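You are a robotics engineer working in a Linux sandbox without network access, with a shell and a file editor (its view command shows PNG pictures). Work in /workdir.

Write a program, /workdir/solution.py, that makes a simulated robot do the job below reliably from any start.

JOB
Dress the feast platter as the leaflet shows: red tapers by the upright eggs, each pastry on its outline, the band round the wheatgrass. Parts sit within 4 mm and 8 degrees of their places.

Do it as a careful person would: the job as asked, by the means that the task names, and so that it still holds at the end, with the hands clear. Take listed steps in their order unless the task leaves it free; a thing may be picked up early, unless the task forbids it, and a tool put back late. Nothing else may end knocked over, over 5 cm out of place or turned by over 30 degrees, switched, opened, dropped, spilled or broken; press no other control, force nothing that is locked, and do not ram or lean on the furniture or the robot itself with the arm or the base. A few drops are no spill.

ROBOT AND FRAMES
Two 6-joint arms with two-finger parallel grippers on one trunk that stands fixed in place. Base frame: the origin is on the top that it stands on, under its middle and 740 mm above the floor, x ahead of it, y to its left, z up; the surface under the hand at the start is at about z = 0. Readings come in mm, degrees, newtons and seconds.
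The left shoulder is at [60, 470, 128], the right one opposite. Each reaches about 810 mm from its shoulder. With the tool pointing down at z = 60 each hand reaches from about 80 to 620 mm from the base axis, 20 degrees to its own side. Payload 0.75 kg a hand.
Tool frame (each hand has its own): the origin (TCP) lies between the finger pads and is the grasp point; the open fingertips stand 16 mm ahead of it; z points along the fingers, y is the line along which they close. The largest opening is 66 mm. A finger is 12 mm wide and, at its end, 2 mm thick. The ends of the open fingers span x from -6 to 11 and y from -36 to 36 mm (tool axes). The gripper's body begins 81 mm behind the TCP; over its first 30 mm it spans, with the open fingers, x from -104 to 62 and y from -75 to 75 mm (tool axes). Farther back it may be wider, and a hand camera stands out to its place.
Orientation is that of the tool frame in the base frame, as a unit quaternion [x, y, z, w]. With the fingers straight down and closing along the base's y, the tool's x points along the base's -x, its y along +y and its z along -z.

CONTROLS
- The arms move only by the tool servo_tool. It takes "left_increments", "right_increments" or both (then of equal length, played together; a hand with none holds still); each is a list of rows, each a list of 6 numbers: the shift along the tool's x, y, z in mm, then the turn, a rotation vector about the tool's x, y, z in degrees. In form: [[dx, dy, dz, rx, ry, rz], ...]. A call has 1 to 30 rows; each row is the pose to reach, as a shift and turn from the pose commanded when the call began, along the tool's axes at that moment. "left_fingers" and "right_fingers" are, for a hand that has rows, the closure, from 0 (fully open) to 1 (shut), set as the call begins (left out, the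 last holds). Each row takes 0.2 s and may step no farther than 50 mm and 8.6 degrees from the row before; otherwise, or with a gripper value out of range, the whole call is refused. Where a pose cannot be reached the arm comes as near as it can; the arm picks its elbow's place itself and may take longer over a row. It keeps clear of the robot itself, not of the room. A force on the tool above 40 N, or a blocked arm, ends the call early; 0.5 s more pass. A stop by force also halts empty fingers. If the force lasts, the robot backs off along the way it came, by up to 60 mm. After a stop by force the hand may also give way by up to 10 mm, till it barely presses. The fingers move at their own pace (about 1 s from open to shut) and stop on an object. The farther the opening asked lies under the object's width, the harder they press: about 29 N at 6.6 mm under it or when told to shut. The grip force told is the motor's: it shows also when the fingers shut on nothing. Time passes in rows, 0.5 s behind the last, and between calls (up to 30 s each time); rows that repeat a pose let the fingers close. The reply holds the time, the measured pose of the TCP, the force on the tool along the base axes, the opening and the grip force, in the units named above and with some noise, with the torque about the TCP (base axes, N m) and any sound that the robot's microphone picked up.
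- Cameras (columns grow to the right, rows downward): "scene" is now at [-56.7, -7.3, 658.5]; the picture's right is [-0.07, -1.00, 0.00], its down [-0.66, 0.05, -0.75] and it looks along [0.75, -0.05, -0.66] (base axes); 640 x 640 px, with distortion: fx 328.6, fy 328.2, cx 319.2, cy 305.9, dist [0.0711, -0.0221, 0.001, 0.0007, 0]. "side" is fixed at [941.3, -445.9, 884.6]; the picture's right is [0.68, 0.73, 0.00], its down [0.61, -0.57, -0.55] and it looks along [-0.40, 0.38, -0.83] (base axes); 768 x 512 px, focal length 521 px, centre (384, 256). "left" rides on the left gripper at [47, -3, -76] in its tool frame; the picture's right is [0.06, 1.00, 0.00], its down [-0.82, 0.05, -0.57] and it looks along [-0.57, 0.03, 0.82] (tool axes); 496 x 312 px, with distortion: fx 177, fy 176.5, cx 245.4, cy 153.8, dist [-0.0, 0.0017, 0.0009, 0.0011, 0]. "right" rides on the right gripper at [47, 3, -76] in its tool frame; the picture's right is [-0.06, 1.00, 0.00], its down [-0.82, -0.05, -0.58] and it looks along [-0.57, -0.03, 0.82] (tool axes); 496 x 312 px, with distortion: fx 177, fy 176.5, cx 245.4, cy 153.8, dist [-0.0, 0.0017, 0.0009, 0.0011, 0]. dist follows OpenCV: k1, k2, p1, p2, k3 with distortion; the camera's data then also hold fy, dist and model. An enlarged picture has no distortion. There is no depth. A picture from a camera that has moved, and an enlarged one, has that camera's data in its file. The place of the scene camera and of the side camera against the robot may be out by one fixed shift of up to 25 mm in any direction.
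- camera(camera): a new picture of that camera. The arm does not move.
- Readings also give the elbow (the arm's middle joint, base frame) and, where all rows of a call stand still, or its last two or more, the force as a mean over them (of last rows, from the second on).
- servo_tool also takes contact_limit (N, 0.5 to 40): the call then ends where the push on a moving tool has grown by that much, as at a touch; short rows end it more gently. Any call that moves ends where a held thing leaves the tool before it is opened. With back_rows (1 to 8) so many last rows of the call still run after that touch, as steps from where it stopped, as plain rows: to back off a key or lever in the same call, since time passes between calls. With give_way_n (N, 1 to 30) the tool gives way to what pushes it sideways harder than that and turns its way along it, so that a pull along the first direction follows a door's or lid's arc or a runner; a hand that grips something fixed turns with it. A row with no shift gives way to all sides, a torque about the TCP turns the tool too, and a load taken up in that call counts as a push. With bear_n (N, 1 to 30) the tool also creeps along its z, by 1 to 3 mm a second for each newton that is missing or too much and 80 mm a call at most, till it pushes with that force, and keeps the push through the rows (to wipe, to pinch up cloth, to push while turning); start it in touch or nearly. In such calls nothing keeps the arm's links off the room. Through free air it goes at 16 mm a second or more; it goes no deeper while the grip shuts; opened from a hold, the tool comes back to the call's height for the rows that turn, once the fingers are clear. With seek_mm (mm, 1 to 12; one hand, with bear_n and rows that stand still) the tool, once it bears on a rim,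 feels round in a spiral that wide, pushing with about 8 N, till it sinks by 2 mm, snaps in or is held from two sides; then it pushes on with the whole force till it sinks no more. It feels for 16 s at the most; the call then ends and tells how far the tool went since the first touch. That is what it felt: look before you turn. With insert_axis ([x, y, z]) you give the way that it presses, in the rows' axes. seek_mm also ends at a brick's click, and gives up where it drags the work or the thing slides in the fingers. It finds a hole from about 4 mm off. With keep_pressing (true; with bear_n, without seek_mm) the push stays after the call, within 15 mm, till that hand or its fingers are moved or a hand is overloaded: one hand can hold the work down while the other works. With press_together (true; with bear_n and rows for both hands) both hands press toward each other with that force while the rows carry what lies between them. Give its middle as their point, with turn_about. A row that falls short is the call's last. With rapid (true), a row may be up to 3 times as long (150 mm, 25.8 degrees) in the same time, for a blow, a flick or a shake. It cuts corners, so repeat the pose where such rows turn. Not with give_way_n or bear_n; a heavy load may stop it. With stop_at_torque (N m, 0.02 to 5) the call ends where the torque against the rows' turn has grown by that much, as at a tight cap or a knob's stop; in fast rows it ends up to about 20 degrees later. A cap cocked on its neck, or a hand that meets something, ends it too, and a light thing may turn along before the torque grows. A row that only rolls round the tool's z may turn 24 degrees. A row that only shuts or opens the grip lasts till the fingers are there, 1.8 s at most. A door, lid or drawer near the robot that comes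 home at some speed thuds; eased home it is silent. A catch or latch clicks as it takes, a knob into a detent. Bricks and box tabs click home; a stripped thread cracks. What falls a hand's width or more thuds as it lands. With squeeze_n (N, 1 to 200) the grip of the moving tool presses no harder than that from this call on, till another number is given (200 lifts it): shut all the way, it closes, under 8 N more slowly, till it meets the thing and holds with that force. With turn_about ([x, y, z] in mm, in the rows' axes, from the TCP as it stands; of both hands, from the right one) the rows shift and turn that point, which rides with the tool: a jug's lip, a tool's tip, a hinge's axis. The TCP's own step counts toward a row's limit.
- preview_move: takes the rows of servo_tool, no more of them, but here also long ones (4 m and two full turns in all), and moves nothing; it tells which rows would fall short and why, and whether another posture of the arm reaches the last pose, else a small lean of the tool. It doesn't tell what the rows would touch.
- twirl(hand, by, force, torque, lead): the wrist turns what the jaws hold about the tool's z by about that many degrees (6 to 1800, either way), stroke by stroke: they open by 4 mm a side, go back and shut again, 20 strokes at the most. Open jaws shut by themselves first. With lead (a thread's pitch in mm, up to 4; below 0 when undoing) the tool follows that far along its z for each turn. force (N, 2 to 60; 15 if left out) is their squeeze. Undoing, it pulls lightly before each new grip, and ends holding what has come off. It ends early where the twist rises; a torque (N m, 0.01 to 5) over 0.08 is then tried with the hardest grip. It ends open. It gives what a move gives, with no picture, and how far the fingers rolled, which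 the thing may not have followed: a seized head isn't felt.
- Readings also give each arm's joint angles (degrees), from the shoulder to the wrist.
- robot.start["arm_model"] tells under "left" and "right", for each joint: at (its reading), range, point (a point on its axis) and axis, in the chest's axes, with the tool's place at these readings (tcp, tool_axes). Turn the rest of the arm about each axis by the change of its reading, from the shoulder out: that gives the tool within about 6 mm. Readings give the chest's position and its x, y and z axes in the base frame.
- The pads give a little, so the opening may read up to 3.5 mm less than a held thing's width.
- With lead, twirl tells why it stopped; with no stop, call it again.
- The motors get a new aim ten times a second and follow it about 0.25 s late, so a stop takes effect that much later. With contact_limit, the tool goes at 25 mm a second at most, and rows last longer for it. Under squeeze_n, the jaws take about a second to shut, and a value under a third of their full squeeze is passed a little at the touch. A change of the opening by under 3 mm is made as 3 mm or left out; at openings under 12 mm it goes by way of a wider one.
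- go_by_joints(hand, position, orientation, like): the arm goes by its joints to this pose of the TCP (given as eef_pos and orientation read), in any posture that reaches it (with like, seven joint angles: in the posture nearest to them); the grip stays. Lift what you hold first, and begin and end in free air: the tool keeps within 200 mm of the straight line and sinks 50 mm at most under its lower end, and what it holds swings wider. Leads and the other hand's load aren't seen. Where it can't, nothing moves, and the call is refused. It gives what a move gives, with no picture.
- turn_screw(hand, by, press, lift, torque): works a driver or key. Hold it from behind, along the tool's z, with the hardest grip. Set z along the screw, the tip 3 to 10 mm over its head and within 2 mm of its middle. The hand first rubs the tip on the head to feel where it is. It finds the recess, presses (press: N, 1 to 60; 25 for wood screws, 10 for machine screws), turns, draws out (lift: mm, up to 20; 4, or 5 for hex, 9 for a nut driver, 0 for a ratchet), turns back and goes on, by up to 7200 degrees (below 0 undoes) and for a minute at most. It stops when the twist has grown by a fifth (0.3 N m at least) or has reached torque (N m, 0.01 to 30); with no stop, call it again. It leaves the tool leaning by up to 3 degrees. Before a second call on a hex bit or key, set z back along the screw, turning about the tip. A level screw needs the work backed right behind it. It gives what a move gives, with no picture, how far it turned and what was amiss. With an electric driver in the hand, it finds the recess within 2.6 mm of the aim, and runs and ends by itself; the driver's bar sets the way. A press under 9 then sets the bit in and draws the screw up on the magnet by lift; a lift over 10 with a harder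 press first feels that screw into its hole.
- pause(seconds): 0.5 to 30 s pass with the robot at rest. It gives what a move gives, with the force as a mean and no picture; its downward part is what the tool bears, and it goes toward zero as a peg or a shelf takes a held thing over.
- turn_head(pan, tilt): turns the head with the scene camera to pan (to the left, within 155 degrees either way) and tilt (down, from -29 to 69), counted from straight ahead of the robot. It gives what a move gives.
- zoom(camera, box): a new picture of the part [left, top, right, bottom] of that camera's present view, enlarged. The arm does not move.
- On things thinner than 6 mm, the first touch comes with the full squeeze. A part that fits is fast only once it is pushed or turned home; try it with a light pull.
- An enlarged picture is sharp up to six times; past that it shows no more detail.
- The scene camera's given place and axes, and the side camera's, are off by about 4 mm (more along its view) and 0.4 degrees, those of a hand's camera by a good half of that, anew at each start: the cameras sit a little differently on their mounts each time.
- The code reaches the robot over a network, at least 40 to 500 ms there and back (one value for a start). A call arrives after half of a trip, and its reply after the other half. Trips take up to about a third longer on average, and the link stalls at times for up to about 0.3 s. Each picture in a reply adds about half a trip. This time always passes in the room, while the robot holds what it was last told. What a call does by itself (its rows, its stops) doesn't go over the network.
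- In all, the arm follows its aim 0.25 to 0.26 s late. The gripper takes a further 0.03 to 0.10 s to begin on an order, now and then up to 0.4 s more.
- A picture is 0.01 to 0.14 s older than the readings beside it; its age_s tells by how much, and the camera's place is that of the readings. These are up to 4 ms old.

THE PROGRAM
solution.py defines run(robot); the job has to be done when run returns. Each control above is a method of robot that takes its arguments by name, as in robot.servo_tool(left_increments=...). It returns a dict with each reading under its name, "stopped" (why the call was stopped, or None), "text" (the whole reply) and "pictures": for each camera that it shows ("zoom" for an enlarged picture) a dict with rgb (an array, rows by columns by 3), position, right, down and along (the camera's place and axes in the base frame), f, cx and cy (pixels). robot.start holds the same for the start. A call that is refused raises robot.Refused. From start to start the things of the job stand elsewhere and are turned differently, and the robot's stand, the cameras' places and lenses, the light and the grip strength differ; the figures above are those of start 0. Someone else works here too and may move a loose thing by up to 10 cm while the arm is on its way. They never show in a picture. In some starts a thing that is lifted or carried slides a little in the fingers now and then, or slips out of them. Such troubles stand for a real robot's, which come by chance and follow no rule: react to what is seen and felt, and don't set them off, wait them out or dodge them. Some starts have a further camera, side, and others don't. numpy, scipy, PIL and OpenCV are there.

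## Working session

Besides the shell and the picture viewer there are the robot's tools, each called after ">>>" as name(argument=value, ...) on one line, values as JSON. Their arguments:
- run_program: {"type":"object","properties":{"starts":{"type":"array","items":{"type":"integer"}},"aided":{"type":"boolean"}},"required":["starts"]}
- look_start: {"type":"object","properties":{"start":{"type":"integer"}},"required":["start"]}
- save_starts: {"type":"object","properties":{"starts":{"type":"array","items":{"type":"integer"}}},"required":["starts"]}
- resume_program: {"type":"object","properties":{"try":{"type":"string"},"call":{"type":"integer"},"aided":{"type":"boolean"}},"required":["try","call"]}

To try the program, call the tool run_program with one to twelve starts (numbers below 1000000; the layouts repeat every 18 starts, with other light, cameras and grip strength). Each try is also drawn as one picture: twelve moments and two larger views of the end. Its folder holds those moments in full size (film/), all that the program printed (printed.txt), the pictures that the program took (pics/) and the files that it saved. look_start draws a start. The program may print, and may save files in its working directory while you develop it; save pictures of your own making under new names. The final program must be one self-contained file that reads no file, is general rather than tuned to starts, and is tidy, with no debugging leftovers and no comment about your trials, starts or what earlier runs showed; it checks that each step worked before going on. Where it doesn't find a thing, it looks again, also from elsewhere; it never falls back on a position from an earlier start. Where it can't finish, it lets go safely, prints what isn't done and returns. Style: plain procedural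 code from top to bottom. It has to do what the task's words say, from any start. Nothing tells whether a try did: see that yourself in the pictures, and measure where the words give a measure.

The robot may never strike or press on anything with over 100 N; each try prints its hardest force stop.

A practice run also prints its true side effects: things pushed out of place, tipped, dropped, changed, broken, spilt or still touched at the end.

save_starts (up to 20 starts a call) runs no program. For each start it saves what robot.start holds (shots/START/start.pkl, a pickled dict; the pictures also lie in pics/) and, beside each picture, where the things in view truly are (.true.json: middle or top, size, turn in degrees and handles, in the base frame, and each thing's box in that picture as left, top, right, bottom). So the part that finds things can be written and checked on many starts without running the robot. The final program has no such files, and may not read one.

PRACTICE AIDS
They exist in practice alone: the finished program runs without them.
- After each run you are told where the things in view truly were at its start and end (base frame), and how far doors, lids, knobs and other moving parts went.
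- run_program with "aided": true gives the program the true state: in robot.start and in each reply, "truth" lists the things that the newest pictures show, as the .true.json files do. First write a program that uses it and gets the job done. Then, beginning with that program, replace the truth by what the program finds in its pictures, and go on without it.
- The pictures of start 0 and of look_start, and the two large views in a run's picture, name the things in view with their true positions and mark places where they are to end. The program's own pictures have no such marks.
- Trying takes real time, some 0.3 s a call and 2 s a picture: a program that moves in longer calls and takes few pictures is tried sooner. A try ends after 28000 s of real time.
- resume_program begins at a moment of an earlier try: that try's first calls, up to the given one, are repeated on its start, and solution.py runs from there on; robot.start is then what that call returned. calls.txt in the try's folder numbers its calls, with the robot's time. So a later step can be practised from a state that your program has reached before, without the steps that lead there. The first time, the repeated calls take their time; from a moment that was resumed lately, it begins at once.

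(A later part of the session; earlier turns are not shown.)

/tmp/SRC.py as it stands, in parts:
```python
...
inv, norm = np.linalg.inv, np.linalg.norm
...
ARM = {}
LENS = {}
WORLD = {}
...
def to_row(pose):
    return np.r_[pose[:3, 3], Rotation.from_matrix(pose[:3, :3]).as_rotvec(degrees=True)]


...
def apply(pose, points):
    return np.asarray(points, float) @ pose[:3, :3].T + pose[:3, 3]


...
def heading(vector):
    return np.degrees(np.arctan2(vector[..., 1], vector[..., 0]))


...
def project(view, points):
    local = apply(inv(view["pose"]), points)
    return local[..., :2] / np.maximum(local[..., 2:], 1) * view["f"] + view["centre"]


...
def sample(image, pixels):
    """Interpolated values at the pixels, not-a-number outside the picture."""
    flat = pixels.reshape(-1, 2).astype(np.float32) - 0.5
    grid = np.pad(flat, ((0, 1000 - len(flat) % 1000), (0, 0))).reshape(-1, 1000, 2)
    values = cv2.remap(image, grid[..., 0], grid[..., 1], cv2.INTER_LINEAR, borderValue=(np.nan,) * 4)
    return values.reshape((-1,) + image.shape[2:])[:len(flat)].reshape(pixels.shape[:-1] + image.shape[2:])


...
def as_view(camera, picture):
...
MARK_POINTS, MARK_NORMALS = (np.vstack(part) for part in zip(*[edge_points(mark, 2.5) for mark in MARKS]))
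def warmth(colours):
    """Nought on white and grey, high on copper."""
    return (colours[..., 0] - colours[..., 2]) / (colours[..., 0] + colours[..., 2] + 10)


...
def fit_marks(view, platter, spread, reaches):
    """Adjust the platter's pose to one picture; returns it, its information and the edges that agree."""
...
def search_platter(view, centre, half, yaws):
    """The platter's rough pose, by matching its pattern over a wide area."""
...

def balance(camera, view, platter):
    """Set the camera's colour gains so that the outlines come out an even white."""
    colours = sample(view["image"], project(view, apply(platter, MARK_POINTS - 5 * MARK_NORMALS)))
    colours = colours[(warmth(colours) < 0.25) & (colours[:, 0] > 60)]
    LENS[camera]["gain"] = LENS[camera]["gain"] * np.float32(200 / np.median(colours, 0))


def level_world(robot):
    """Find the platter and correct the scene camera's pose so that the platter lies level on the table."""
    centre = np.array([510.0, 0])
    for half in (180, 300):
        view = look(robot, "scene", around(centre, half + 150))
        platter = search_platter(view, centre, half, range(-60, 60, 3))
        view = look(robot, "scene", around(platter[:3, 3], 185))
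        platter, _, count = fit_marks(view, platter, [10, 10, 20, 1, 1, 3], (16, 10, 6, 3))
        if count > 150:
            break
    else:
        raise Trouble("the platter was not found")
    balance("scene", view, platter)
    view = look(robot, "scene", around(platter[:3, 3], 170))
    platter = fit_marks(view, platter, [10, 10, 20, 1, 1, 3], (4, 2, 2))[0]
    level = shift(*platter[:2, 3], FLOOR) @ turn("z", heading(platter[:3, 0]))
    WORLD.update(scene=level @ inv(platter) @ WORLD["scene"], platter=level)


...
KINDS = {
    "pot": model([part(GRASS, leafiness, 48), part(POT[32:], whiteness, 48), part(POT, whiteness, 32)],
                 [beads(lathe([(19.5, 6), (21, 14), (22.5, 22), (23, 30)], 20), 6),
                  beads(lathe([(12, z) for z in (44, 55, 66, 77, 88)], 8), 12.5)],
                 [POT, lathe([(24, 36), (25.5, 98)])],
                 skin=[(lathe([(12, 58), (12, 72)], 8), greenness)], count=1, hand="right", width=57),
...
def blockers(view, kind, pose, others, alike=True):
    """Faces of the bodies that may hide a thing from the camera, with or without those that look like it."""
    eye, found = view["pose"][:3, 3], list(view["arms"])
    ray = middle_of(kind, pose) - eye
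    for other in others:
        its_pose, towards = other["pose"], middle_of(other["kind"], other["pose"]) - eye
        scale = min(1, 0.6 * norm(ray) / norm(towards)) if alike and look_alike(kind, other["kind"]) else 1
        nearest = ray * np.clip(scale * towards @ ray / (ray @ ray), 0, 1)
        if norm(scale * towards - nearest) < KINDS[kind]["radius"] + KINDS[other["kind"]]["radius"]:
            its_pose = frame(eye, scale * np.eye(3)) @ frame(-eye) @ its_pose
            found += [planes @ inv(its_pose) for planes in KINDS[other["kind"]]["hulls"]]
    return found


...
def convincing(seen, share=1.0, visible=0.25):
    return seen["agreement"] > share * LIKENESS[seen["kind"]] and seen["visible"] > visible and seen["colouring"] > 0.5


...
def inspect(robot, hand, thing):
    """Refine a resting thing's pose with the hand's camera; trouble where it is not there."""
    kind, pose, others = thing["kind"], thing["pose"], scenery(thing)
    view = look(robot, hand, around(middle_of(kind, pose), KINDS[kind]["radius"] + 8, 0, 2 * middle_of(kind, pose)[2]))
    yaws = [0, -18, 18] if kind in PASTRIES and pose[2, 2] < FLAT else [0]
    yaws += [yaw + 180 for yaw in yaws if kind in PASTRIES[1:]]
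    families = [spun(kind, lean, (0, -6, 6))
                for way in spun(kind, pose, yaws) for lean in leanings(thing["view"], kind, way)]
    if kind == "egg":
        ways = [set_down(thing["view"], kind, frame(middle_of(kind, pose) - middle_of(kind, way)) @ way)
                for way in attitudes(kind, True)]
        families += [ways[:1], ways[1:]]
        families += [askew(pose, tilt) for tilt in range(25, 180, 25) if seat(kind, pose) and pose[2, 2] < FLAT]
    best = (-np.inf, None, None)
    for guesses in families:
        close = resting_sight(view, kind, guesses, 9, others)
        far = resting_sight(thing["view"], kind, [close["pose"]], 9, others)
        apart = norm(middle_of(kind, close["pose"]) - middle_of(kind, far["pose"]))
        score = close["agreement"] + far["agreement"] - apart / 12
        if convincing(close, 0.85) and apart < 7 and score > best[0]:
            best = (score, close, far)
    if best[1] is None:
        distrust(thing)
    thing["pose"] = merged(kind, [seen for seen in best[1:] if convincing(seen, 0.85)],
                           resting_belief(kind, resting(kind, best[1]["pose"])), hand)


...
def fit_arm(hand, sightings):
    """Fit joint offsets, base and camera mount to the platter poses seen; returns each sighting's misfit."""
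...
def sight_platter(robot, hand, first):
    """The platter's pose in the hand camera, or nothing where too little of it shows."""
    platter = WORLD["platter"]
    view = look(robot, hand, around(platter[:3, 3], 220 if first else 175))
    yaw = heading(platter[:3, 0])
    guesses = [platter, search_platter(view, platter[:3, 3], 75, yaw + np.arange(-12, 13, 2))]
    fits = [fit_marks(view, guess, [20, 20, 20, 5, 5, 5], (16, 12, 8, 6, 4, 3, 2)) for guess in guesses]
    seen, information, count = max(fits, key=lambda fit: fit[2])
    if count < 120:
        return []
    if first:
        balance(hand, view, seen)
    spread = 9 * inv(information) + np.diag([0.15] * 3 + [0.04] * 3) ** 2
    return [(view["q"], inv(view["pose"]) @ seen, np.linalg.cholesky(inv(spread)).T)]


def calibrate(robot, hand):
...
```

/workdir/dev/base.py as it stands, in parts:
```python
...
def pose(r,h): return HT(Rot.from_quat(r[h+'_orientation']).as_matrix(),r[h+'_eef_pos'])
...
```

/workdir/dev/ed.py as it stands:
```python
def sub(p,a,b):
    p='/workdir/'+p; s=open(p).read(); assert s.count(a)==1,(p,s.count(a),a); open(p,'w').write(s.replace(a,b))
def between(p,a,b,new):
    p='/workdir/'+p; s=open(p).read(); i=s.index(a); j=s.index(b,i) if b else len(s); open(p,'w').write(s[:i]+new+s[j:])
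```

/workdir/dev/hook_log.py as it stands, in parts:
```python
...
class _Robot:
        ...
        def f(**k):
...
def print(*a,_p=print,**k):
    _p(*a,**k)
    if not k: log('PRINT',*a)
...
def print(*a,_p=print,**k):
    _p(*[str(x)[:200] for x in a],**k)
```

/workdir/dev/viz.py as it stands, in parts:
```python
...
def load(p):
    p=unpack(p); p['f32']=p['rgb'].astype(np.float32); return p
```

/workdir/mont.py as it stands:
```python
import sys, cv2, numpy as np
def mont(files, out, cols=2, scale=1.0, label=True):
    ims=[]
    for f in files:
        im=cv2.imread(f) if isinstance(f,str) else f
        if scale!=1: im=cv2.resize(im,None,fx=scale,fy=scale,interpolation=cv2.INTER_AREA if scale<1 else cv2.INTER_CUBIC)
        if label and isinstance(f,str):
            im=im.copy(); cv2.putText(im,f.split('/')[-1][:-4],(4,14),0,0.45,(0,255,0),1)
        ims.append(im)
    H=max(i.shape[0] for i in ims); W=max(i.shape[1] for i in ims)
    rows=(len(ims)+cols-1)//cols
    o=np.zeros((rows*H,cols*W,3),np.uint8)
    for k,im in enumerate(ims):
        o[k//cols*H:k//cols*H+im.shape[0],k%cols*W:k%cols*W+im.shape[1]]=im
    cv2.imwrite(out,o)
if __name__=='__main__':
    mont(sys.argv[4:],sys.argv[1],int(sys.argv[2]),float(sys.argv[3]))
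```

>>> save_starts(starts=[1040,1041,1042,1043,1044,1045,1046,1047,1048,1049,1050,1051,1052,1053,1054,1055,1056,1057,1058,1059])

```text
shots/1040: start.pkl, pics/000_scene.true.json, pics/000_right.true.json, pics/000_left.true.json, pics/000_side.true.json
shots/1041: start.pkl, pics/000_scene.true.json, pics/000_right.true.json, pics/000_left.true.json, pics/000_side.true.json
shots/1042: start.pkl, pics/000_scene.true.json, pics/000_right.true.json, pics/000_left.true.json, pics/000_side.true.json
shots/1043: start.pkl, pics/000_scene.true.json, pics/000_right.true.json, pics/000_left.true.json, pics/000_side.true.json
shots/1044: start.pkl, pics/000_scene.true.json, pics/000_right.true.json, pics/000_left.true.json, pics/000_side.true.json
shots/1045: start.pkl, pics/000_scene.true.json, pics/000_right.true.json, pics/000_left.true.json, pics/000_side.true.json
shots/1046: start.pkl, pics/000_scene.true.json, pics/000_right.true.json, pics/000_left.true.json, pics/000_side.true.json
shots/1047: start.pkl, pics/000_scene.true.json, pics/000_right.true.json, pics/000_left.true.json, pics/000_side.true.json
shots/1048: start.pkl, pics/000_scene.true.json, pics/000_right.true.json, pics/000_left.true.json, pics/000_side.true.json
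shots/1049: start.pkl, pics/000_scene.true.json, pics/000_right.true.json, pics/000_left.true.json, pics/000_side.true.json
shots/1050: start.pkl, pics/000_scene.true.json, pics/000_right.true.json, pics/000_left.true.json, pics/000_side.true.json
shots/1051: start.pkl, pics/000_scene.true.json, pics/000_right.true.json, pics/000_left.true.json, pics/000_side.true.json
shots/1052: start.pkl, pics/000_scene.true.json, pics/000_right.true.json, pics/000_left.true.json, pics/000_side.true.json
shots/1053: start.pkl, pics/000_scene.true.json, pics/000_right.true.json, pics/000_left.true.json, pics/000_side.true.json
shots/1054: start.pkl, pics/000_scene.true.json, pics/000_right.true.json, pics/000_left.true.json, pics/000_side.true.json
shots/1055: start.pkl, pics/000_scene.true.json, pics/000_right.true.json, pics/000_left.true.json, pics/000_side.true.json
shots/1056: start.pkl, pics/000_scene.true.json, pics/000_right.true.json, pics/000_left.true.json, pics/000_side.true.json
shots/1057: start.pkl, pics/000_scene.true.json, pics/000_right.true.json, pics/000_left.true.json, pics/000_side.true.json
shots/1058: start.pkl, pics/000_scene.true.json, pics/000_right.true.json, pics/000_left.true.json, pics/000_side.true.json
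shots/1059: start.pkl, pics/000_scene.true.json, pics/000_right.true.json, pics/000_left.true.json, pics/000_side.true.json
```

>>> save_starts(starts=[1060,1061,1062,1063,1064,1065,1066,1067,1068,1069,1070,1071,1072,1073,1074,1075,1076,1077,1078,1079])

```text
shots/1060: start.pkl, pics/000_scene.true.json, pics/000_right.true.json, pics/000_left.true.json, pics/000_side.true.json
shots/1061: start.pkl, pics/000_scene.true.json, pics/000_right.true.json, pics/000_left.true.json, pics/000_side.true.json
shots/1062: start.pkl, pics/000_scene.true.json, pics/000_right.true.json, pics/000_left.true.json, pics/000_side.true.json
shots/1063: start.pkl, pics/000_scene.true.json, pics/000_right.true.json, pics/000_left.true.json, pics/000_side.true.json
shots/1064: start.pkl, pics/000_scene.true.json, pics/000_right.true.json, pics/000_left.true.json, pics/000_side.true.json
shots/1065: start.pkl, pics/000_scene.true.json, pics/000_right.true.json, pics/000_left.true.json, pics/000_side.true.json
shots/1066: start.pkl, pics/000_scene.true.json, pics/000_right.true.json, pics/000_left.true.json, pics/000_side.true.json
shots/1067: start.pkl, pics/000_scene.true.json, pics/000_right.true.json, pics/000_left.true.json, pics/000_side.true.json
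shots/1068: start.pkl, pics/000_scene.true.json, pics/000_right.true.json, pics/000_left.true.json, pics/000_side.true.json
shots/1069: start.pkl, pics/000_scene.true.json, pics/000_right.true.json, pics/000_left.true.json, pics/000_side.true.json
shots/1070: start.pkl, pics/000_scene.true.json, pics/000_right.true.json, pics/000_left.true.json, pics/000_side.true.json
shots/1071: start.pkl, pics/000_scene.true.json, pics/000_right.true.json, pics/000_left.true.json, pics/000_side.true.json
shots/1072: start.pkl, pics/000_scene.true.json, pics/000_right.true.json, pics/000_left.true.json, pics/000_side.true.json
shots/1073: start.pkl, pics/000_scene.true.json, pics/000_right.true.json, pics/000_left.true.json, pics/000_side.true.json
shots/1074: start.pkl, pics/000_scene.true.json, pics/000_right.true.json, pics/000_left.true.json, pics/000_side.true.json
shots/1075: start.pkl, pics/000_scene.true.json, pics/000_right.true.json, pics/000_left.true.json, pics/000_side.true.json
shots/1076: start.pkl, pics/000_scene.true.json, pics/000_right.true.json, pics/000_left.true.json, pics/000_side.true.json
shots/1077: start.pkl, pics/000_scene.true.json, pics/000_right.true.json, pics/000_left.true.json, pics/000_side.true.json
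shots/1078: start.pkl, pics/000_scene.true.json, pics/000_right.true.json, pics/000_left.true.json, pics/000_side.true.json
shots/1079: start.pkl, pics/000_scene.true.json, pics/000_right.true.json, pics/000_left.true.json, pics/000_side.true.json
```

>>> save_starts(starts=[1080,1081,1082,1083,1084,1085,1086,1087,1088,1089,1090,1091,1092,1093,1094,1095,1096,1097,1098,1099])

```text
shots/1080: start.pkl, pics/000_scene.true.json, pics/000_right.true.json, pics/000_left.true.json, pics/000_side.true.json
shots/1081: start.pkl, pics/000_scene.true.json, pics/000_right.true.json, pics/000_left.true.json, pics/000_side.true.json
shots/1082: start.pkl, pics/000_scene.true.json, pics/000_right.true.json, pics/000_left.true.json, pics/000_side.true.json
shots/1083: start.pkl, pics/000_scene.true.json, pics/000_right.true.json, pics/000_left.true.json, pics/000_side.true.json
shots/1084: start.pkl, pics/000_scene.true.json, pics/000_right.true.json, pics/000_left.true.json, pics/000_side.true.json
shots/1085: start.pkl, pics/000_scene.true.json, pics/000_right.true.json, pics/000_left.true.json, pics/000_side.true.json
shots/1086: start.pkl, pics/000_scene.true.json, pics/000_right.true.json, pics/000_left.true.json, pics/000_side.true.json
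shots/1087: start.pkl, pics/000_scene.true.json, pics/000_right.true.json, pics/000_left.true.json, pics/000_side.true.json
shots/1088: start.pkl, pics/000_scene.true.json, pics/000_right.true.json, pics/000_left.true.json, pics/000_side.true.json
shots/1089: start.pkl, pics/000_scene.true.json, pics/000_right.true.json, pics/000_left.true.json, pics/000_side.true.json
shots/1090: start.pkl, pics/000_scene.true.json, pics/000_right.true.json, pics/000_left.true.json, pics/000_side.true.json
shots/1091: start.pkl, pics/000_scene.true.json, pics/000_right.true.json, pics/000_left.true.json, pics/000_side.true.json
shots/1092: start.pkl, pics/000_scene.true.json, pics/000_right.true.json, pics/000_left.true.json, pics/000_side.true.json
shots/1093: start.pkl, pics/000_scene.true.json, pics/000_right.true.json, pics/000_left.true.json, pics/000_side.true.json
shots/1094: start.pkl, pics/000_scene.true.json, pics/000_right.true.json, pics/000_left.true.json, pics/000_side.true.json
shots/1095: start.pkl, pics/000_scene.true.json, pics/000_right.true.json, pics/000_left.true.json, pics/000_side.true.json
shots/1096: start.pkl, pics/000_scene.true.json, pics/000_right.true.json, pics/000_left.true.json, pics/000_side.true.json
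shots/1097: start.pkl, pics/000_scene.true.json, pics/000_right.true.json, pics/000_left.true.json, pics/000_side.true.json
shots/1098: start.pkl, pics/000_scene.true.json, pics/000_right.true.json, pics/000_left.true.json, pics/000_side.true.json
shots/1099: start.pkl, pics/000_scene.true.json, pics/000_right.true.json, pics/000_left.true.json, pics/000_side.true.json
```

```bash
cd /workdir; python3 -c "
import json; t=json.load(open('shots/1000/pics/000_left.true.json')); print(str(t)[:900])"; df -h . | tail -1
```

```text
{'time_s': 0.0, 'things': [{'name': 'copper feast platter', 'centre': [499.0, -35.0, 13.0], 'size': [336.0, 336.0, 25.0], 'yaw': 89.0, 'tilt': 0, 'foot_top_z': [0.0, 25.0], 'box': [54, 77, 219, 209]}, {'name': 'wheatgrass pot', 'centre': [498.0, -441.0, 59.0], 'size': [57.0, 57.0, 98.0], 'yaw': 138.0, 'tilt': 0, 'foot_top_z': [10.0, 108.0]}, {'name': 'red band', 'centre': [515.0, -305.0, 19.0], 'size': [57.0, 57.0, 18.0], 'yaw': 90.0, 'tilt': 0, 'foot_top_z': [10.0, 28.0]}, {'name': 'red taper', 'centre': [385.0, -435.0, 55.0], 'size': [12.0, 12.0, 90.0], 'yaw': 90.0, 'tilt': 0, 'foot_top_z': [10.0, 100.0]}, {'name': 'red taper', 'centre': [385.0, -285.0, 55.0], 'size': [12.0, 12.0, 90.0], 'yaw': 90.0, 'tilt': 0, 'foot_top_z': [10.0, 100.0]}, {'name': 'red taper', 'centre': [438.0, -360.0, 55.0], 'size': [12.0, 12.0, 90.0], 'yaw': 90.0, 'tilt': 0, 'foot_top_z': [10.0, 100.0]}, {'name': '
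/dev/vda        252G   19G   63G  23% /
```

```bash
cd /workdir; cat > dev/camstats.py <<'E'
import glob,cv2,numpy as np,pickle
rows=[]
for d in [x for x in glob.glob('shots/*')]+glob.glob('runs/025_*'):
    s=int(d.replace('start','/').split('/')[-1])
    for cam in ('scene','left','right'):
        im=cv2.imread('%s/pics/000_%s.png'%(d,cam))[...,::-1].astype(np.float32)
        roi=im[300:560] if cam=='scene' else im[:170]
        g=roi.mean(2); m=g>np.percentile(g,55)
        c=np.median(roi[m],0)
        gg=im.mean(2); lap=cv2.filter2D(gg,-1,np.array([[1,-2,1],[-2,4,-2],[1,-2,1]])/6); noise=np.median(np.abs(lap))*1.48
        gr=lambda a:np.hypot(*np.gradient(a)); b=gr(cv2.GaussianBlur(gg,(0,0),2)); k=b>np.percentile(b,99); sharp=np.percentile(gr(gg)[k]/b[k],80)
        rows.append((s,cam,(c[0]-c[2])/(c[0]+c[2]),c[1]/np.sqrt(c[0]*c[2]),c[1],noise,sharp,np.percentile(gg,5),(im.max(2)>=254).mean()))
for cam in ('scene','left','right'):
    R=[r for r in rows if r[1]==cam]; print(cam)
    for j,n in enumerate(['warm','green','bright','noise','sharp','black','clip']):
        o=sorted(R,key=lambda r:r[2+j]); v=np.array([r[2+j] for r in o])
        print('  %-6s med %.2f sd %.2f | low'%(n,np.median(v),v.std()),' '.join('%d:%.2f'%(r[0],r[2+j]) for r in o[:5]),'| high',' '.join('%d:%.2f'%(r[0],r[2+j]) for r in o[::-1][:5]))
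E
python3 dev/camstats.py
```

```text
scene
  warm   med 0.27 sd 0.04 | low 7:0.17 1054:0.19 1047:0.20 1091:0.20 1033:0.20 | high 1043:0.38 1024:0.38 1079:0.36 1065:0.36 1081:0.35
  green  med 1.06 sd 0.02 | low 1067:1.02 1086:1.03 375:1.03 5:1.04 369:1.04 | high 1018:1.10 1025:1.10 15:1.10 9:1.10 1014:1.10
  bright med 134.50 sd 15.15 | low 1005:100.00 1085:102.00 1081:102.00 1045:108.00 1064:109.00 | high 1084:179.00 1054:174.00 6:173.00 1076:166.00 1055:163.00
  noise  med 0.74 sd 0.24 | low 1030:0.41 1001:0.41 1040:0.41 1020:0.41 9:0.49 | high 1002:1.48 1015:1.40 1008:1.40 1085:1.32 1086:1.32
  sharp  med 2.87 sd 0.22 | low 369:2.47 1030:2.49 1028:2.50 1067:2.51 1039:2.52 | high 1071:3.40 1051:3.38 1081:3.27 1050:3.24 1025:3.23
  black  med 10.00 sd 2.72 | low 1081:4.67 1088:5.67 1085:6.00 375:6.00 1096:6.33 | high 1054:18.00 1084:17.67 1076:17.67 17:16.67 373:16.00
  clip   med 0.00 sd 0.01 | low 1039:0.00 1046:0.00 1085:0.00 8:0.00 1070:0.00 | high 6:0.04 9:0.03 1084:0.03 376:0.02 1089:0.02
left
  warm   med 0.26 sd 0.05 | low 8:0.09 1028:0.09 1097:0.11 1091:0.15 5:0.15 | high 377:0.41 1078:0.34 1079:0.34 361:0.34 1082:0.33
  green  med 1.08 sd 0.02 | low 8:1.00 1028:1.02 1043:1.02 1097:1.03 375:1.04 | high 1018:1.15 1078:1.14 1053:1.12 1032:1.12 1055:1.12
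  bright med 157.00 sd 15.86 | low 361:123.00 1068:124.00 1081:126.00 1005:131.00 1071:134.00 | high 373:199.00 1043:195.00 1096:188.00 1034:187.00 1008:187.00
  noise  med 0.66 sd 0.24 | low 1024:0.33 1030:0.33 1018:0.33 1003:0.33 1029:0.41 | high 12:1.32 1017:1.23 1058:1.23 1094:1.15 1068:1.15
  sharp  med 2.54 sd 0.38 | low 1085:1.85 1070:1.89 1030:1.91 1088:1.91 1024:1.94 | high 2:3.50 1065:3.45 3:3.42 14:3.41 1001:3.39
  black  med 5.33 sd 1.62 | low 1068:2.00 1005:3.00 1032:3.00 1065:3.00 1081:3.00 | high 373:10.00 1076:10.00 1084:9.67 1091:9.33 1013:9.33
  clip   med 0.00 sd 0.01 | low 1039:0.00 1009:0.00 1085:0.00 8:0.00 17:0.00 | high 1096:0.06 1067:0.05 1031:0.04 1077:0.04 1042:0.03
right
  warm   med 0.25 sd 0.04 | low 1020:0.07 376:0.15 17:0.17 1091:0.17 1092:0.17 | high 13:0.32 1015:0.32 14:0.31 1031:0.31 1051:0.31
  green  med 1.07 sd 0.02 | low 376:1.02 1020:1.02 375:1.03 1058:1.03 1074:1.03 | high 1049:1.12 13:1.11 1053:1.11 1030:1.11 1016:1.11
  bright med 152.00 sd 15.99 | low 1010:116.00 1096:119.00 1098:119.00 371:121.00 13:124.00 | high 1054:192.00 1084:187.00 1076:187.00 1013:186.00 1097:183.00
  noise  med 0.66 sd 0.25 | low 1010:0.33 0:0.33 1087:0.33 1063:0.33 1022:0.41 | high 1014:1.40 1037:1.40 1052:1.32 1061:1.32 1013:1.23
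  sharp  med 2.56 sd 0.39 | low 1087:1.86 1008:1.88 13:1.94 1010:1.95 1016:1.95 | high 1005:3.40 376:3.37 1014:3.34 1006:3.32 1053:3.26
  black  med 4.83 sd 1.83 | low 1096:2.33 1085:2.33 1092:2.33 369:2.33 1000:2.67 | high 1076:13.00 373:11.33 1008:10.67 1054:10.33 1084:9.33
  clip   med 0.00 sd 0.00 | low 1096:0.00 3:0.00 1039:0.00 1009:0.00 1095:0.00 | high 373:0.03 1002:0.03 1011:0.02 1076:0.02 1051:0.01
```

```bash
cd /workdir; cat dev/ed.py; cat > /tmp/e.py <<'E'
import sys; sys.path.insert(0,'dev')
from ed import *
between('p2_see','def balance(','def level_world(','''def best_fit(view, guesses):
    return max((fit_marks(view, guess, [20, 20, 20, 5, 5, 5], (16, 12, 8, 6, 4, 3, 2)) for guess in guesses),
               key=lambda fit: fit[2])


def balance(view, guesses):
    """Set the colour gains of this picture and of its camera so that the outlines come out an even white."""
    casts = np.float32([[1, 1, 1], [0.9, 1, 1.25], [0.85, 1.05, 1.5], [1.1, 1, 0.85]])
    (platter, _, count), cast = max(((best_fit(dict(view, image=view["image"] * cast), guesses), cast)
                                     for cast in casts), key=lambda trial: trial[0][2])
    if count >= 120:
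        colours = sample(view["image"], project(view, apply(platter, MARK_POINTS - 5 * MARK_NORMALS)))
        gain = np.float32(200 / np.median(colours[(warmth(colours * cast) < 0.25) & (colours[:, 0] > 60)], 0))
        view["image"], LENS[view["camera"]]["gain"] = view["image"] * gain, LENS[view["camera"]]["gain"] * gain


''')
sub('p2_see','''        platter, _, count = fit_marks(view, platter, [10, 10, 20, 1, 1, 3], (16, 10, 6, 3))
''','''        balance(view, [platter])
        platter, _, count = fit_marks(view, platter, [10, 10, 20, 1, 1, 3], (16, 10, 6, 3))
''')
sub('p2_see','''    balance("scene", view, platter)
''','')
sub('p5_calib','''    fits = [fit_marks(view, guess, [20, 20, 20, 5, 5, 5], (16, 12, 8, 6, 4, 3, 2)) for guess in guesses]
    seen, information, count = max(fits, key=lambda fit: fit[2])
    if count < 120:
        return []
    if first:
        balance(hand, view, seen)
''','''    if first:
        balance(view, guesses)
    seen, information, count = best_fit(view, guesses)
    if count < 120:
        return []
''')
sub('p3b_fit','''            found += [planes @ inv(its_pose) for planes in KINDS[other["kind"]]["hulls"]]
''','''            wider = [0, 0, 0, scale < 1 and other["kind"] == kind]
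            found += [(planes - wider) @ inv(its_pose) for planes in KINDS[other["kind"]]["hulls"]]
''')
sub('p3c_world','''        if convincing(close, 0.85) and apart < 7 and score > best[0]:
''','''        if convincing(close, share) and apart < 7 and score > best[0]:
''')
sub('p3c_world','''    best = (-np.inf, None, None)
    for guesses in families:''','''    best, share = (-np.inf, None, None), 0.5 if kind == "pot" and pose[2, 2] > 0.9 else 0.85
    for guesses in families:''')
sub('p3c_world','''[seen for seen in best[1:] if convincing(seen, 0.85)]''','''[seen for seen in best[1:] if convincing(seen, share)]''')
E
python3 /tmp/e.py; diff -r src src_025 | grep -c '^[<>]'
cat > dev/t_cast.py <<'E'
exec(open('dev/lib.py').read())
def pic(f):
    j=json.load(open(f[:-3]+'json')); j['rgb']=cv2.imread(f)[...,::-1]; return j
for run in sorted(glob.glob('runs/025_*')):
    st=pickle.load(open(sorted(glob.glob(run+'/state*.pkl'))[0],'rb'))
    for k,s in (('ARM',ARM),('WORLD',WORLD),('LENS',LENS)): s.clear(); s.update(st[k])
    fs=sorted(glob.glob(run+'/pics/*_zoom.png'))[:45]; ps=[pic(f) for f in fs]
    pick={'scene':ps[1]}
    for p in ps:
        if p['rgb'].shape[0]==312: pick.setdefault('left' if p['position'][1]>WORLD['platter'][1,3] else 'right',p)
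    out=[]
    for cam,p in pick.items():
        ref=None
        for cast in ([1,1,1],[1.15,1,.85],[1.2,1,.72],[.85,1,1.2],[.72,.72,.72],[1.25,1.25,1.25]):
            LENS[cam]['gain']=np.ones(3,np.float32)
            view=as_view(cam,dict(p,rgb=np.clip(p['rgb']*np.array(cast),0,255))); P=WORLD['platter']
            guesses=[P,search_platter(view,P[:3,3],75,heading(P[:3,0])+np.arange(-12,13,2))][cam=='scene':]
            t0=time.time(); balance(view,guesses); seen,_,count=best_fit(view,guesses); g=LENS[cam]['gain']*cast
            ref=(seen,g) if ref is None else ref
            out.append('%s%d/%.1f/%.2f'%(cam[0],count,norm(to_row(inv(ref[0])@seen)),np.abs(g/ref[1]-1).max()))
    print(run[-3:],' '.join(out),'%.1fs'%(time.time()-t0))
E
python3 dev/t_cast.py
```

```text
def sub(p,a,b):
    p='/workdir/'+p; s=open(p).read(); assert s.count(a)==1,(p,s.count(a),a); open(p,'w').write(s.replace(a,b))
def between(p,a,b,new):
    p='/workdir/'+p; s=open(p).read(); i=s.index(a); j=s.index(b,i) if b else len(s); open(p,'w').write(s[:i]+new+s[j:])
0Traceback (most recent call last):
  File "/tmp/e.py", line 3, in <module>
    between('p2_see','def balance(','def level_world(','''def best_fit(view, guesses):
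    ~~~~~~~^^^^^^^^^^^^^^^^^^^^^^^^^^^^^^^^^^^^^^^^^^^^^^^^^^^^^^^^^^^^^^^^^^^^^^^^^^^
        return max((fit_marks(view, guess, [20, 20, 20, 5, 5, 5], (16, 12, 8, 6, 4, 3, 2)) for guess in guesses),
        ^^^^^^^^^^^^^^^^^^^^^^^^^^^^^^^^^^^^^^^^^^^^^^^^^^^^^^^^^^^^^^^^^^^^^^^^^^^^^^^^^^^^^^^^^^^^^^^^^^^^^^^^^
    ...<13 lines>...
    
    
    ''')
    ^^^^
  File "/workdir/dev/ed.py", line 4, in between
    p='/workdir/'+p; s=open(p).read(); i=s.index(a); j=s.index(b,i) if b else len(s); open(p,'w').write(s[:i]+new+s[j:])
                       ~~~~^^^
FileNotFoundError: [Errno 2] No such file or directory: '/workdir/p2_see'
Traceback (most recent call last):
  File "/workdir/dev/t_cast.py", line 18, in <module>
    t0=time.time(); balance(view,guesses); seen,_,count=best_fit(view,guesses); g=LENS[cam]['gain']*cast
                    ~~~~~~~^^^^^^^^^^^^^^
TypeError: balance() missing 1 required positional argument: 'platter'
```

```bash
cd /workdir; sed -i -E "s#^(sub|between)\('(p[0-9a-z_]+)'#\1('src/\2.py'#" /tmp/e.py; python3 /tmp/e.py; diff -r src src_025 | grep -c '^[<>]'; python3 dev/t_cast.py
```

```text
37
360 s576/0.0/0.00 s576/0.0/0.00 s576/0.0/0.00 s576/0.0/0.00 s576/0.0/0.00 s576/0.0/0.00 l541/0.0/0.00 l531/0.0/0.00 l517/0.0/0.00 l541/0.0/0.00 l541/0.0/0.00 l482/0.0/0.00 r398/0.0/0.00 r396/0.0/0.00 r396/0.0/0.00 r398/0.0/0.00 r398/0.0/0.00 r396/0.0/0.00 0.2s
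361 s573/0.0/0.00 s573/0.0/0.00 s573/0.0/0.00 s573/0.0/0.00 s573/0.0/0.00 s573/0.0/0.00 l432/0.0/0.00 l416/0.0/0.00 l395/0.1/0.00 l432/0.0/0.00 l432/0.0/0.00 l390/0.1/0.00 r440/0.0/0.00 r440/0.0/0.00 r440/0.0/0.00 r440/0.0/0.00 r440/0.0/0.00 r440/0.0/0.00 0.2s
363 s576/0.0/0.00 s576/0.0/0.00 s576/0.0/0.00 s576/0.0/0.00 s576/0.0/0.00 s575/0.0/0.00 l553/0.0/0.00 l551/0.0/0.00 l550/0.0/0.00 l553/0.0/0.00 l553/0.0/0.00 l547/0.0/0.00 r421/0.0/0.00 r421/0.0/0.00 r421/0.0/0.00 r421/0.0/0.00 r421/0.0/0.00 r421/0.0/0.00 0.2s
367 s577/0.0/0.00 s577/0.0/0.00 s577/0.0/0.02 s578/0.0/0.00 s577/0.0/0.00 s577/0.0/0.06 l336/0.0/0.00 l291/0.0/0.00 l271/0.0/0.00 l336/0.0/0.00 l336/0.0/0.00 l263/0.0/0.03 r96/0.0/0.00 r93/7.0/0.12 r0/94.1/0.28 r95/2.6/0.20 r106/4.7/0.12 r95/18.8/0.25 0.2s
369 s578/0.0/0.00 s578/0.0/0.00 s578/0.0/0.00 s578/0.0/0.00 s578/0.0/0.00 s578/0.0/0.00 l395/0.0/0.00 l364/0.0/0.00 l364/0.0/0.00 l395/0.0/0.00 l395/0.0/0.00 l364/0.1/0.00 r473/0.0/0.00 r473/0.0/0.00 r473/0.0/0.00 r473/0.0/0.00 r473/0.0/0.00 r473/0.0/0.00 0.3s
370 s577/0.0/0.00 s577/0.0/0.00 s577/0.0/0.00 s577/0.0/0.00 s577/0.0/0.00 s577/0.0/0.00 l488/0.0/0.00 l476/0.0/0.00 l467/0.1/0.00 l488/0.0/0.00 l488/0.0/0.00 l450/0.0/0.00 r393/0.0/0.00 r393/0.0/0.00 r393/0.0/0.00 r393/0.0/0.00 r393/0.0/0.00 r393/0.0/0.00 0.3s
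371 s578/0.0/0.00 s578/0.0/0.00 s578/0.0/0.00 s578/0.0/0.00 s578/0.0/0.00 s578/0.0/0.00 l487/0.0/0.00 l420/0.1/0.00 l401/0.1/0.00 l487/0.0/0.00 l487/0.0/0.00 l384/0.0/0.00 r486/0.0/0.00 r486/0.0/0.00 r486/0.0/0.00 r486/0.0/0.00 r486/0.0/0.00 r486/0.0/0.00 0.2s
373 s578/0.0/0.00 s578/0.0/0.00 s577/0.0/0.02 s578/0.0/0.00 s578/0.0/0.00 s577/0.0/0.06 l257/0.0/0.00 l177/2.7/0.09 l12/21.5/0.44 l238/0.0/0.04 l258/0.0/0.00 l89/24.0/0.50 r373/0.0/0.00 r373/0.0/0.00 r373/0.0/0.02 r373/0.0/0.00 r373/0.0/0.00 r373/0.1/0.06 0.2s
374 s576/0.0/0.00 s576/0.0/0.00 s576/0.0/0.00 s576/0.0/0.00 s576/0.0/0.00 s576/0.0/0.00 l528/0.0/0.00 l472/0.1/0.00 l432/0.1/0.00 l528/0.0/0.00 l528/0.0/0.00 l422/0.1/0.01 r381/0.0/0.00 r379/0.0/0.00 r379/0.0/0.00 r381/0.0/0.00 r381/0.0/0.00 r379/0.0/0.00 0.3s
375 s579/0.0/0.00 s579/0.0/0.00 s579/0.0/0.00 s579/0.0/0.00 s579/0.0/0.00 s579/0.0/0.00 l509/0.0/0.00 l478/0.0/0.00 l438/0.1/0.00 l509/0.0/0.00 l509/0.0/0.00 l406/0.1/0.00 r412/0.0/0.00 r412/0.0/0.00 r412/0.0/0.00 r412/0.0/0.00 r412/0.0/0.00 r412/0.0/0.00 0.2s
376 s578/0.0/0.00 s577/0.0/0.01 s577/0.0/0.06 s578/0.0/0.00 s578/0.0/0.00 s577/0.0/0.10 l195/0.0/0.00 l189/0.4/0.00 l189/0.4/0.00 l195/0.0/0.00 l195/0.0/0.00 l83/15.3/0.00 r453/0.0/0.00 r453/0.0/0.00 r453/0.0/0.00 r453/0.0/0.00 r453/0.0/0.00 r453/0.0/0.01 0.2s
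377 s578/0.0/0.00 s578/0.0/0.00 s578/0.0/0.00 s578/0.0/0.00 s578/0.0/0.00 s578/0.0/0.01 l316/0.0/0.00 l301/0.1/0.00 l301/0.1/0.01 l316/0.0/0.00 l316/0.0/0.00 l302/0.1/0.05 0.2s
```

```bash
cd /workdir; cat > dev/t_calib.py <<'E'
exec(open('dev/lib.py').read())
def pic(f):
    j=json.load(open(f[:-3]+'json')); j['rgb']=cv2.imread(f)[...,::-1]; return j
for run in sys.argv[1:]:
    st=pickle.load(open(sorted(glob.glob(run+'/state*.pkl'))[0],'rb'))
    for k,s in (('ARM',ARM),('WORLD',WORLD),('LENS',LENS)): s.clear(); s.update(st[k])
    ps=[p for p in map(pic,sorted(glob.glob(run+'/pics/*_zoom.png'),key=lambda f:int(f.split('/')[-1].split('_')[0]))[:60]) if p['rgb'].shape[0]==312]
    for hand,mine in (('left',ps[:9]),('right',ps[9:18])):
        if '377' in run and hand=='right' and '025' in run: continue
        S=[];out=[]
        for p in mine:
            look=lambda *a:as_view(hand,p)
            new=sight_platter(None,hand,not S); S+=new
            if new:
                v=look(); T=v['pose']@new[0][1]; c=sample(v['image'],project(v,apply(T,MARK_POINTS-5*MARK_NORMALS))); c=np.median(c[(warmth(c)<.25)&(c[:,0]>60)],0)
                out.append('%d:%d/%+.2f'%(best_fit(v,[T])[2],c[1],warmth(c)))
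            else: out.append('-')
            if S: sizes=fit_arm(hand,S)
        print(run[-4:],hand[0],' '.join(out),sizes)
E
python3 dev/t_calib.py runs/025_*
```

```text
t360 l 541:200/-0.00 498:211/-0.00 516:206/+0.00 371:190/-0.00 481:198/-0.00 409:208/-0.00 531:203/+0.00 452:195/+0.00 371:195/-0.00 [0.8 2.4 1.9 2.  2.3 2.3 1.8 2.2 2.8]
t360 r 398:200/-0.00 510:229/-0.00 372:213/-0.00 416:191/+0.01 400:222/-0.00 410:248/-0.00 473:213/+0.00 480:227/+0.00 505:231/-0.00 [0.9 1.9 1.  2.3 1.6 1.  1.  1.8 1.9]
t361 l 432:200/-0.00 477:183/-0.00 386:197/+0.00 409:195/-0.00 392:204/-0.01 369:202/+0.00 460:190/+0.00 466:197/+0.00 381:200/-0.00 [1.5 1.8 1.2 1.8 1.5 2.3 1.7 0.9 1.3]
t361 r 440:200/+0.00 520:194/-0.00 369:195/-0.00 403:213/+0.00 383:191/+0.00 406:204/-0.00 466:209/-0.00 471:193/+0.00 512:202/-0.00 [2.1 2.7 2.3 2.6 2.6 1.6 3.2 5.3 4.4]
t363 l 553:200/-0.00 525:206/-0.00 515:196/+0.00 379:194/+0.00 456:213/-0.01 405:210/+0.00 499:202/+0.00 468:193/+0.00 390:205/-0.00 [1.6 2.2 1.1 1.8 1.7 2.  1.5 1.7 1.9]
t363 r 421:200/-0.00 508:190/-0.00 380:192/-0.00 426:196/+0.00 418:209/-0.00 409:195/+0.00 441:196/-0.00 460:209/+0.00 480:195/-0.00 [1.  1.8 1.5 1.4 1.3 1.6 1.4 1.2 1.5]
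t367 l 336:200/-0.00 482:196/-0.00 319:191/-0.00 383:184/+0.00 343:192/-0.00 377:206/+0.00 462:187/+0.00 454:187/+0.01 546:186/+0.00 [1.  1.6 1.2 1.2 1.8 1.2 1.3 1.1 1.9]
t367 r 440:200/-0.00 524:208/-0.00 410:198/-0.00 423:166/+0.00 437:186/-0.00 417:181/-0.00 461:187/+0.00 509:179/+0.00 447:190/-0.00 [2.1 2.3 2.1 1.4 1.5 1.  2.2 2.6 1.7]
t369 l 395:200/+0.00 430:202/-0.01 368:191/+0.00 404:197/-0.00 358:215/-0.01 371:197/+0.00 461:191/+0.00 467:175/+0.00 375:198/-0.00 [1.3 1.8 1.6 1.5 1.7 1.1 1.5 1.8 1.8]
t369 r 473:200/-0.00 507:193/-0.00 375:187/-0.00 401:180/+0.00 369:173/+0.00 418:199/-0.00 433:189/-0.00 459:181/+0.00 534:185/+0.00 [2.1 2.6 1.4 1.8 1.9 1.3 1.5 3.6 2.5]
t370 l 488:199/+0.00 498:206/-0.00 470:202/-0.00 429:192/-0.00 408:211/-0.01 402:222/-0.00 491:203/+0.00 477:188/+0.00 408:212/-0.00 [1.6 2.3 2.  1.9 2.2 2.  2.  0.8 2.2]
t370 r 393:200/-0.00 507:197/-0.00 364:221/-0.00 394:189/+0.00 428:199/-0.00 421:199/-0.00 408:200/-0.00 443:216/+0.00 492:208/-0.00 [0.5 2.2 1.8 2.  2.  1.6 1.2 1.5 2.6]
t371 l 487:200/-0.00 505:187/-0.00 411:197/+0.00 429:194/-0.00 393:198/-0.00 424:191/+0.00 442:192/+0.00 478:195/+0.01 492:177/-0.00 [1.1 2.3 0.6 1.8 2.3 1.4 1.7 2.8 0.9]
t371 r 486:200/-0.00 507:185/-0.00 490:198/+0.00 454:203/+0.00 409:200/-0.00 426:187/-0.00 458:195/-0.00 451:184/+0.00 427:181/-0.00 [1.4 2.4 1.8 1.2 1.7 1.2 0.8 1.4 1.6]
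t373 l 257:199/+0.00 286:201/-0.00 352:193/+0.00 318:188/+0.00 273:188/+0.00 346:189/-0.00 444:184/+0.00 458:178/+0.00 352:193/-0.00 [1.6 1.8 0.7 1.2 1.5 1.4 1.9 1.1 1.8]
t373 r 373:200/+0.00 517:203/+0.00 383:185/-0.00 452:197/+0.00 411:208/-0.00 389:199/-0.00 478:196/-0.00 490:197/+0.00 481:208/-0.00 [1.6 2.3 1.2 1.7 1.9 1.5 1.5 2.  2.5]
t374 l 528:200/-0.00 511:189/-0.00 473:190/+0.00 413:192/-0.00 381:207/-0.00 365:175/+0.00 498:183/+0.00 487:189/+0.00 412:189/-0.00 [3.7 3.3 0.4 4.  3.6 2.4 3.3 4.  3. ]
t374 r 381:200/-0.00 525:200/+0.00 398:199/+0.00 409:195/+0.00 457:203/-0.00 426:204/+0.00 446:202/+0.00 501:176/+0.00 463:205/-0.00 [4.4 4.1 1.9 2.6 3.6 3.6 4.6 2.6 4.7]
t375 l 509:200/+0.00 492:211/+0.00 465:220/+0.00 426:207/+0.01 405:226/-0.00 416:196/+0.01 493:212/+0.00 505:224/+0.00 398:223/-0.00 [1.2 2.2 1.3 1.6 2.2 1.5 1.8 1.9 1.5]
t375 r 412:200/+0.00 501:202/-0.00 368:202/-0.00 391:210/+0.00 423:194/-0.00 406:207/-0.00 423:215/-0.00 464:211/+0.00 499:236/-0.00 [1.3 1.8 0.9 2.2 0.4 1.1 0.9 1.2 1.8]
t376 l 195:199/+0.00 425:196/-0.01 327:208/-0.00 390:201/-0.00 351:202/-0.01 367:210/-0.00 459:183/-0.00 467:194/+0.00 374:207/-0.01 [3.5 3.5 1.5 1.3 3.2 1.1 2.3 2.5 1.9]
t376 r 453:200/-0.00 514:178/+0.00 357:204/-0.00 389:176/+0.01 428:186/+0.00 397:178/-0.00 432:193/-0.00 441:187/+0.00 513:187/+0.00 [2.3 2.2 2.  1.7 2.5 1.5 1.4 4.2 2.1]
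t377 l 316:200/-0.00 341:229/-0.01 393:204/+0.00 322:218/+0.00 379:225/-0.01 320:221/-0.00 391:222/+0.00 438:210/+0.00 357:208/-0.00 [2.8 2.9 1.6 2.4 2.3 1.8 3.7 9.8 3.3]
```

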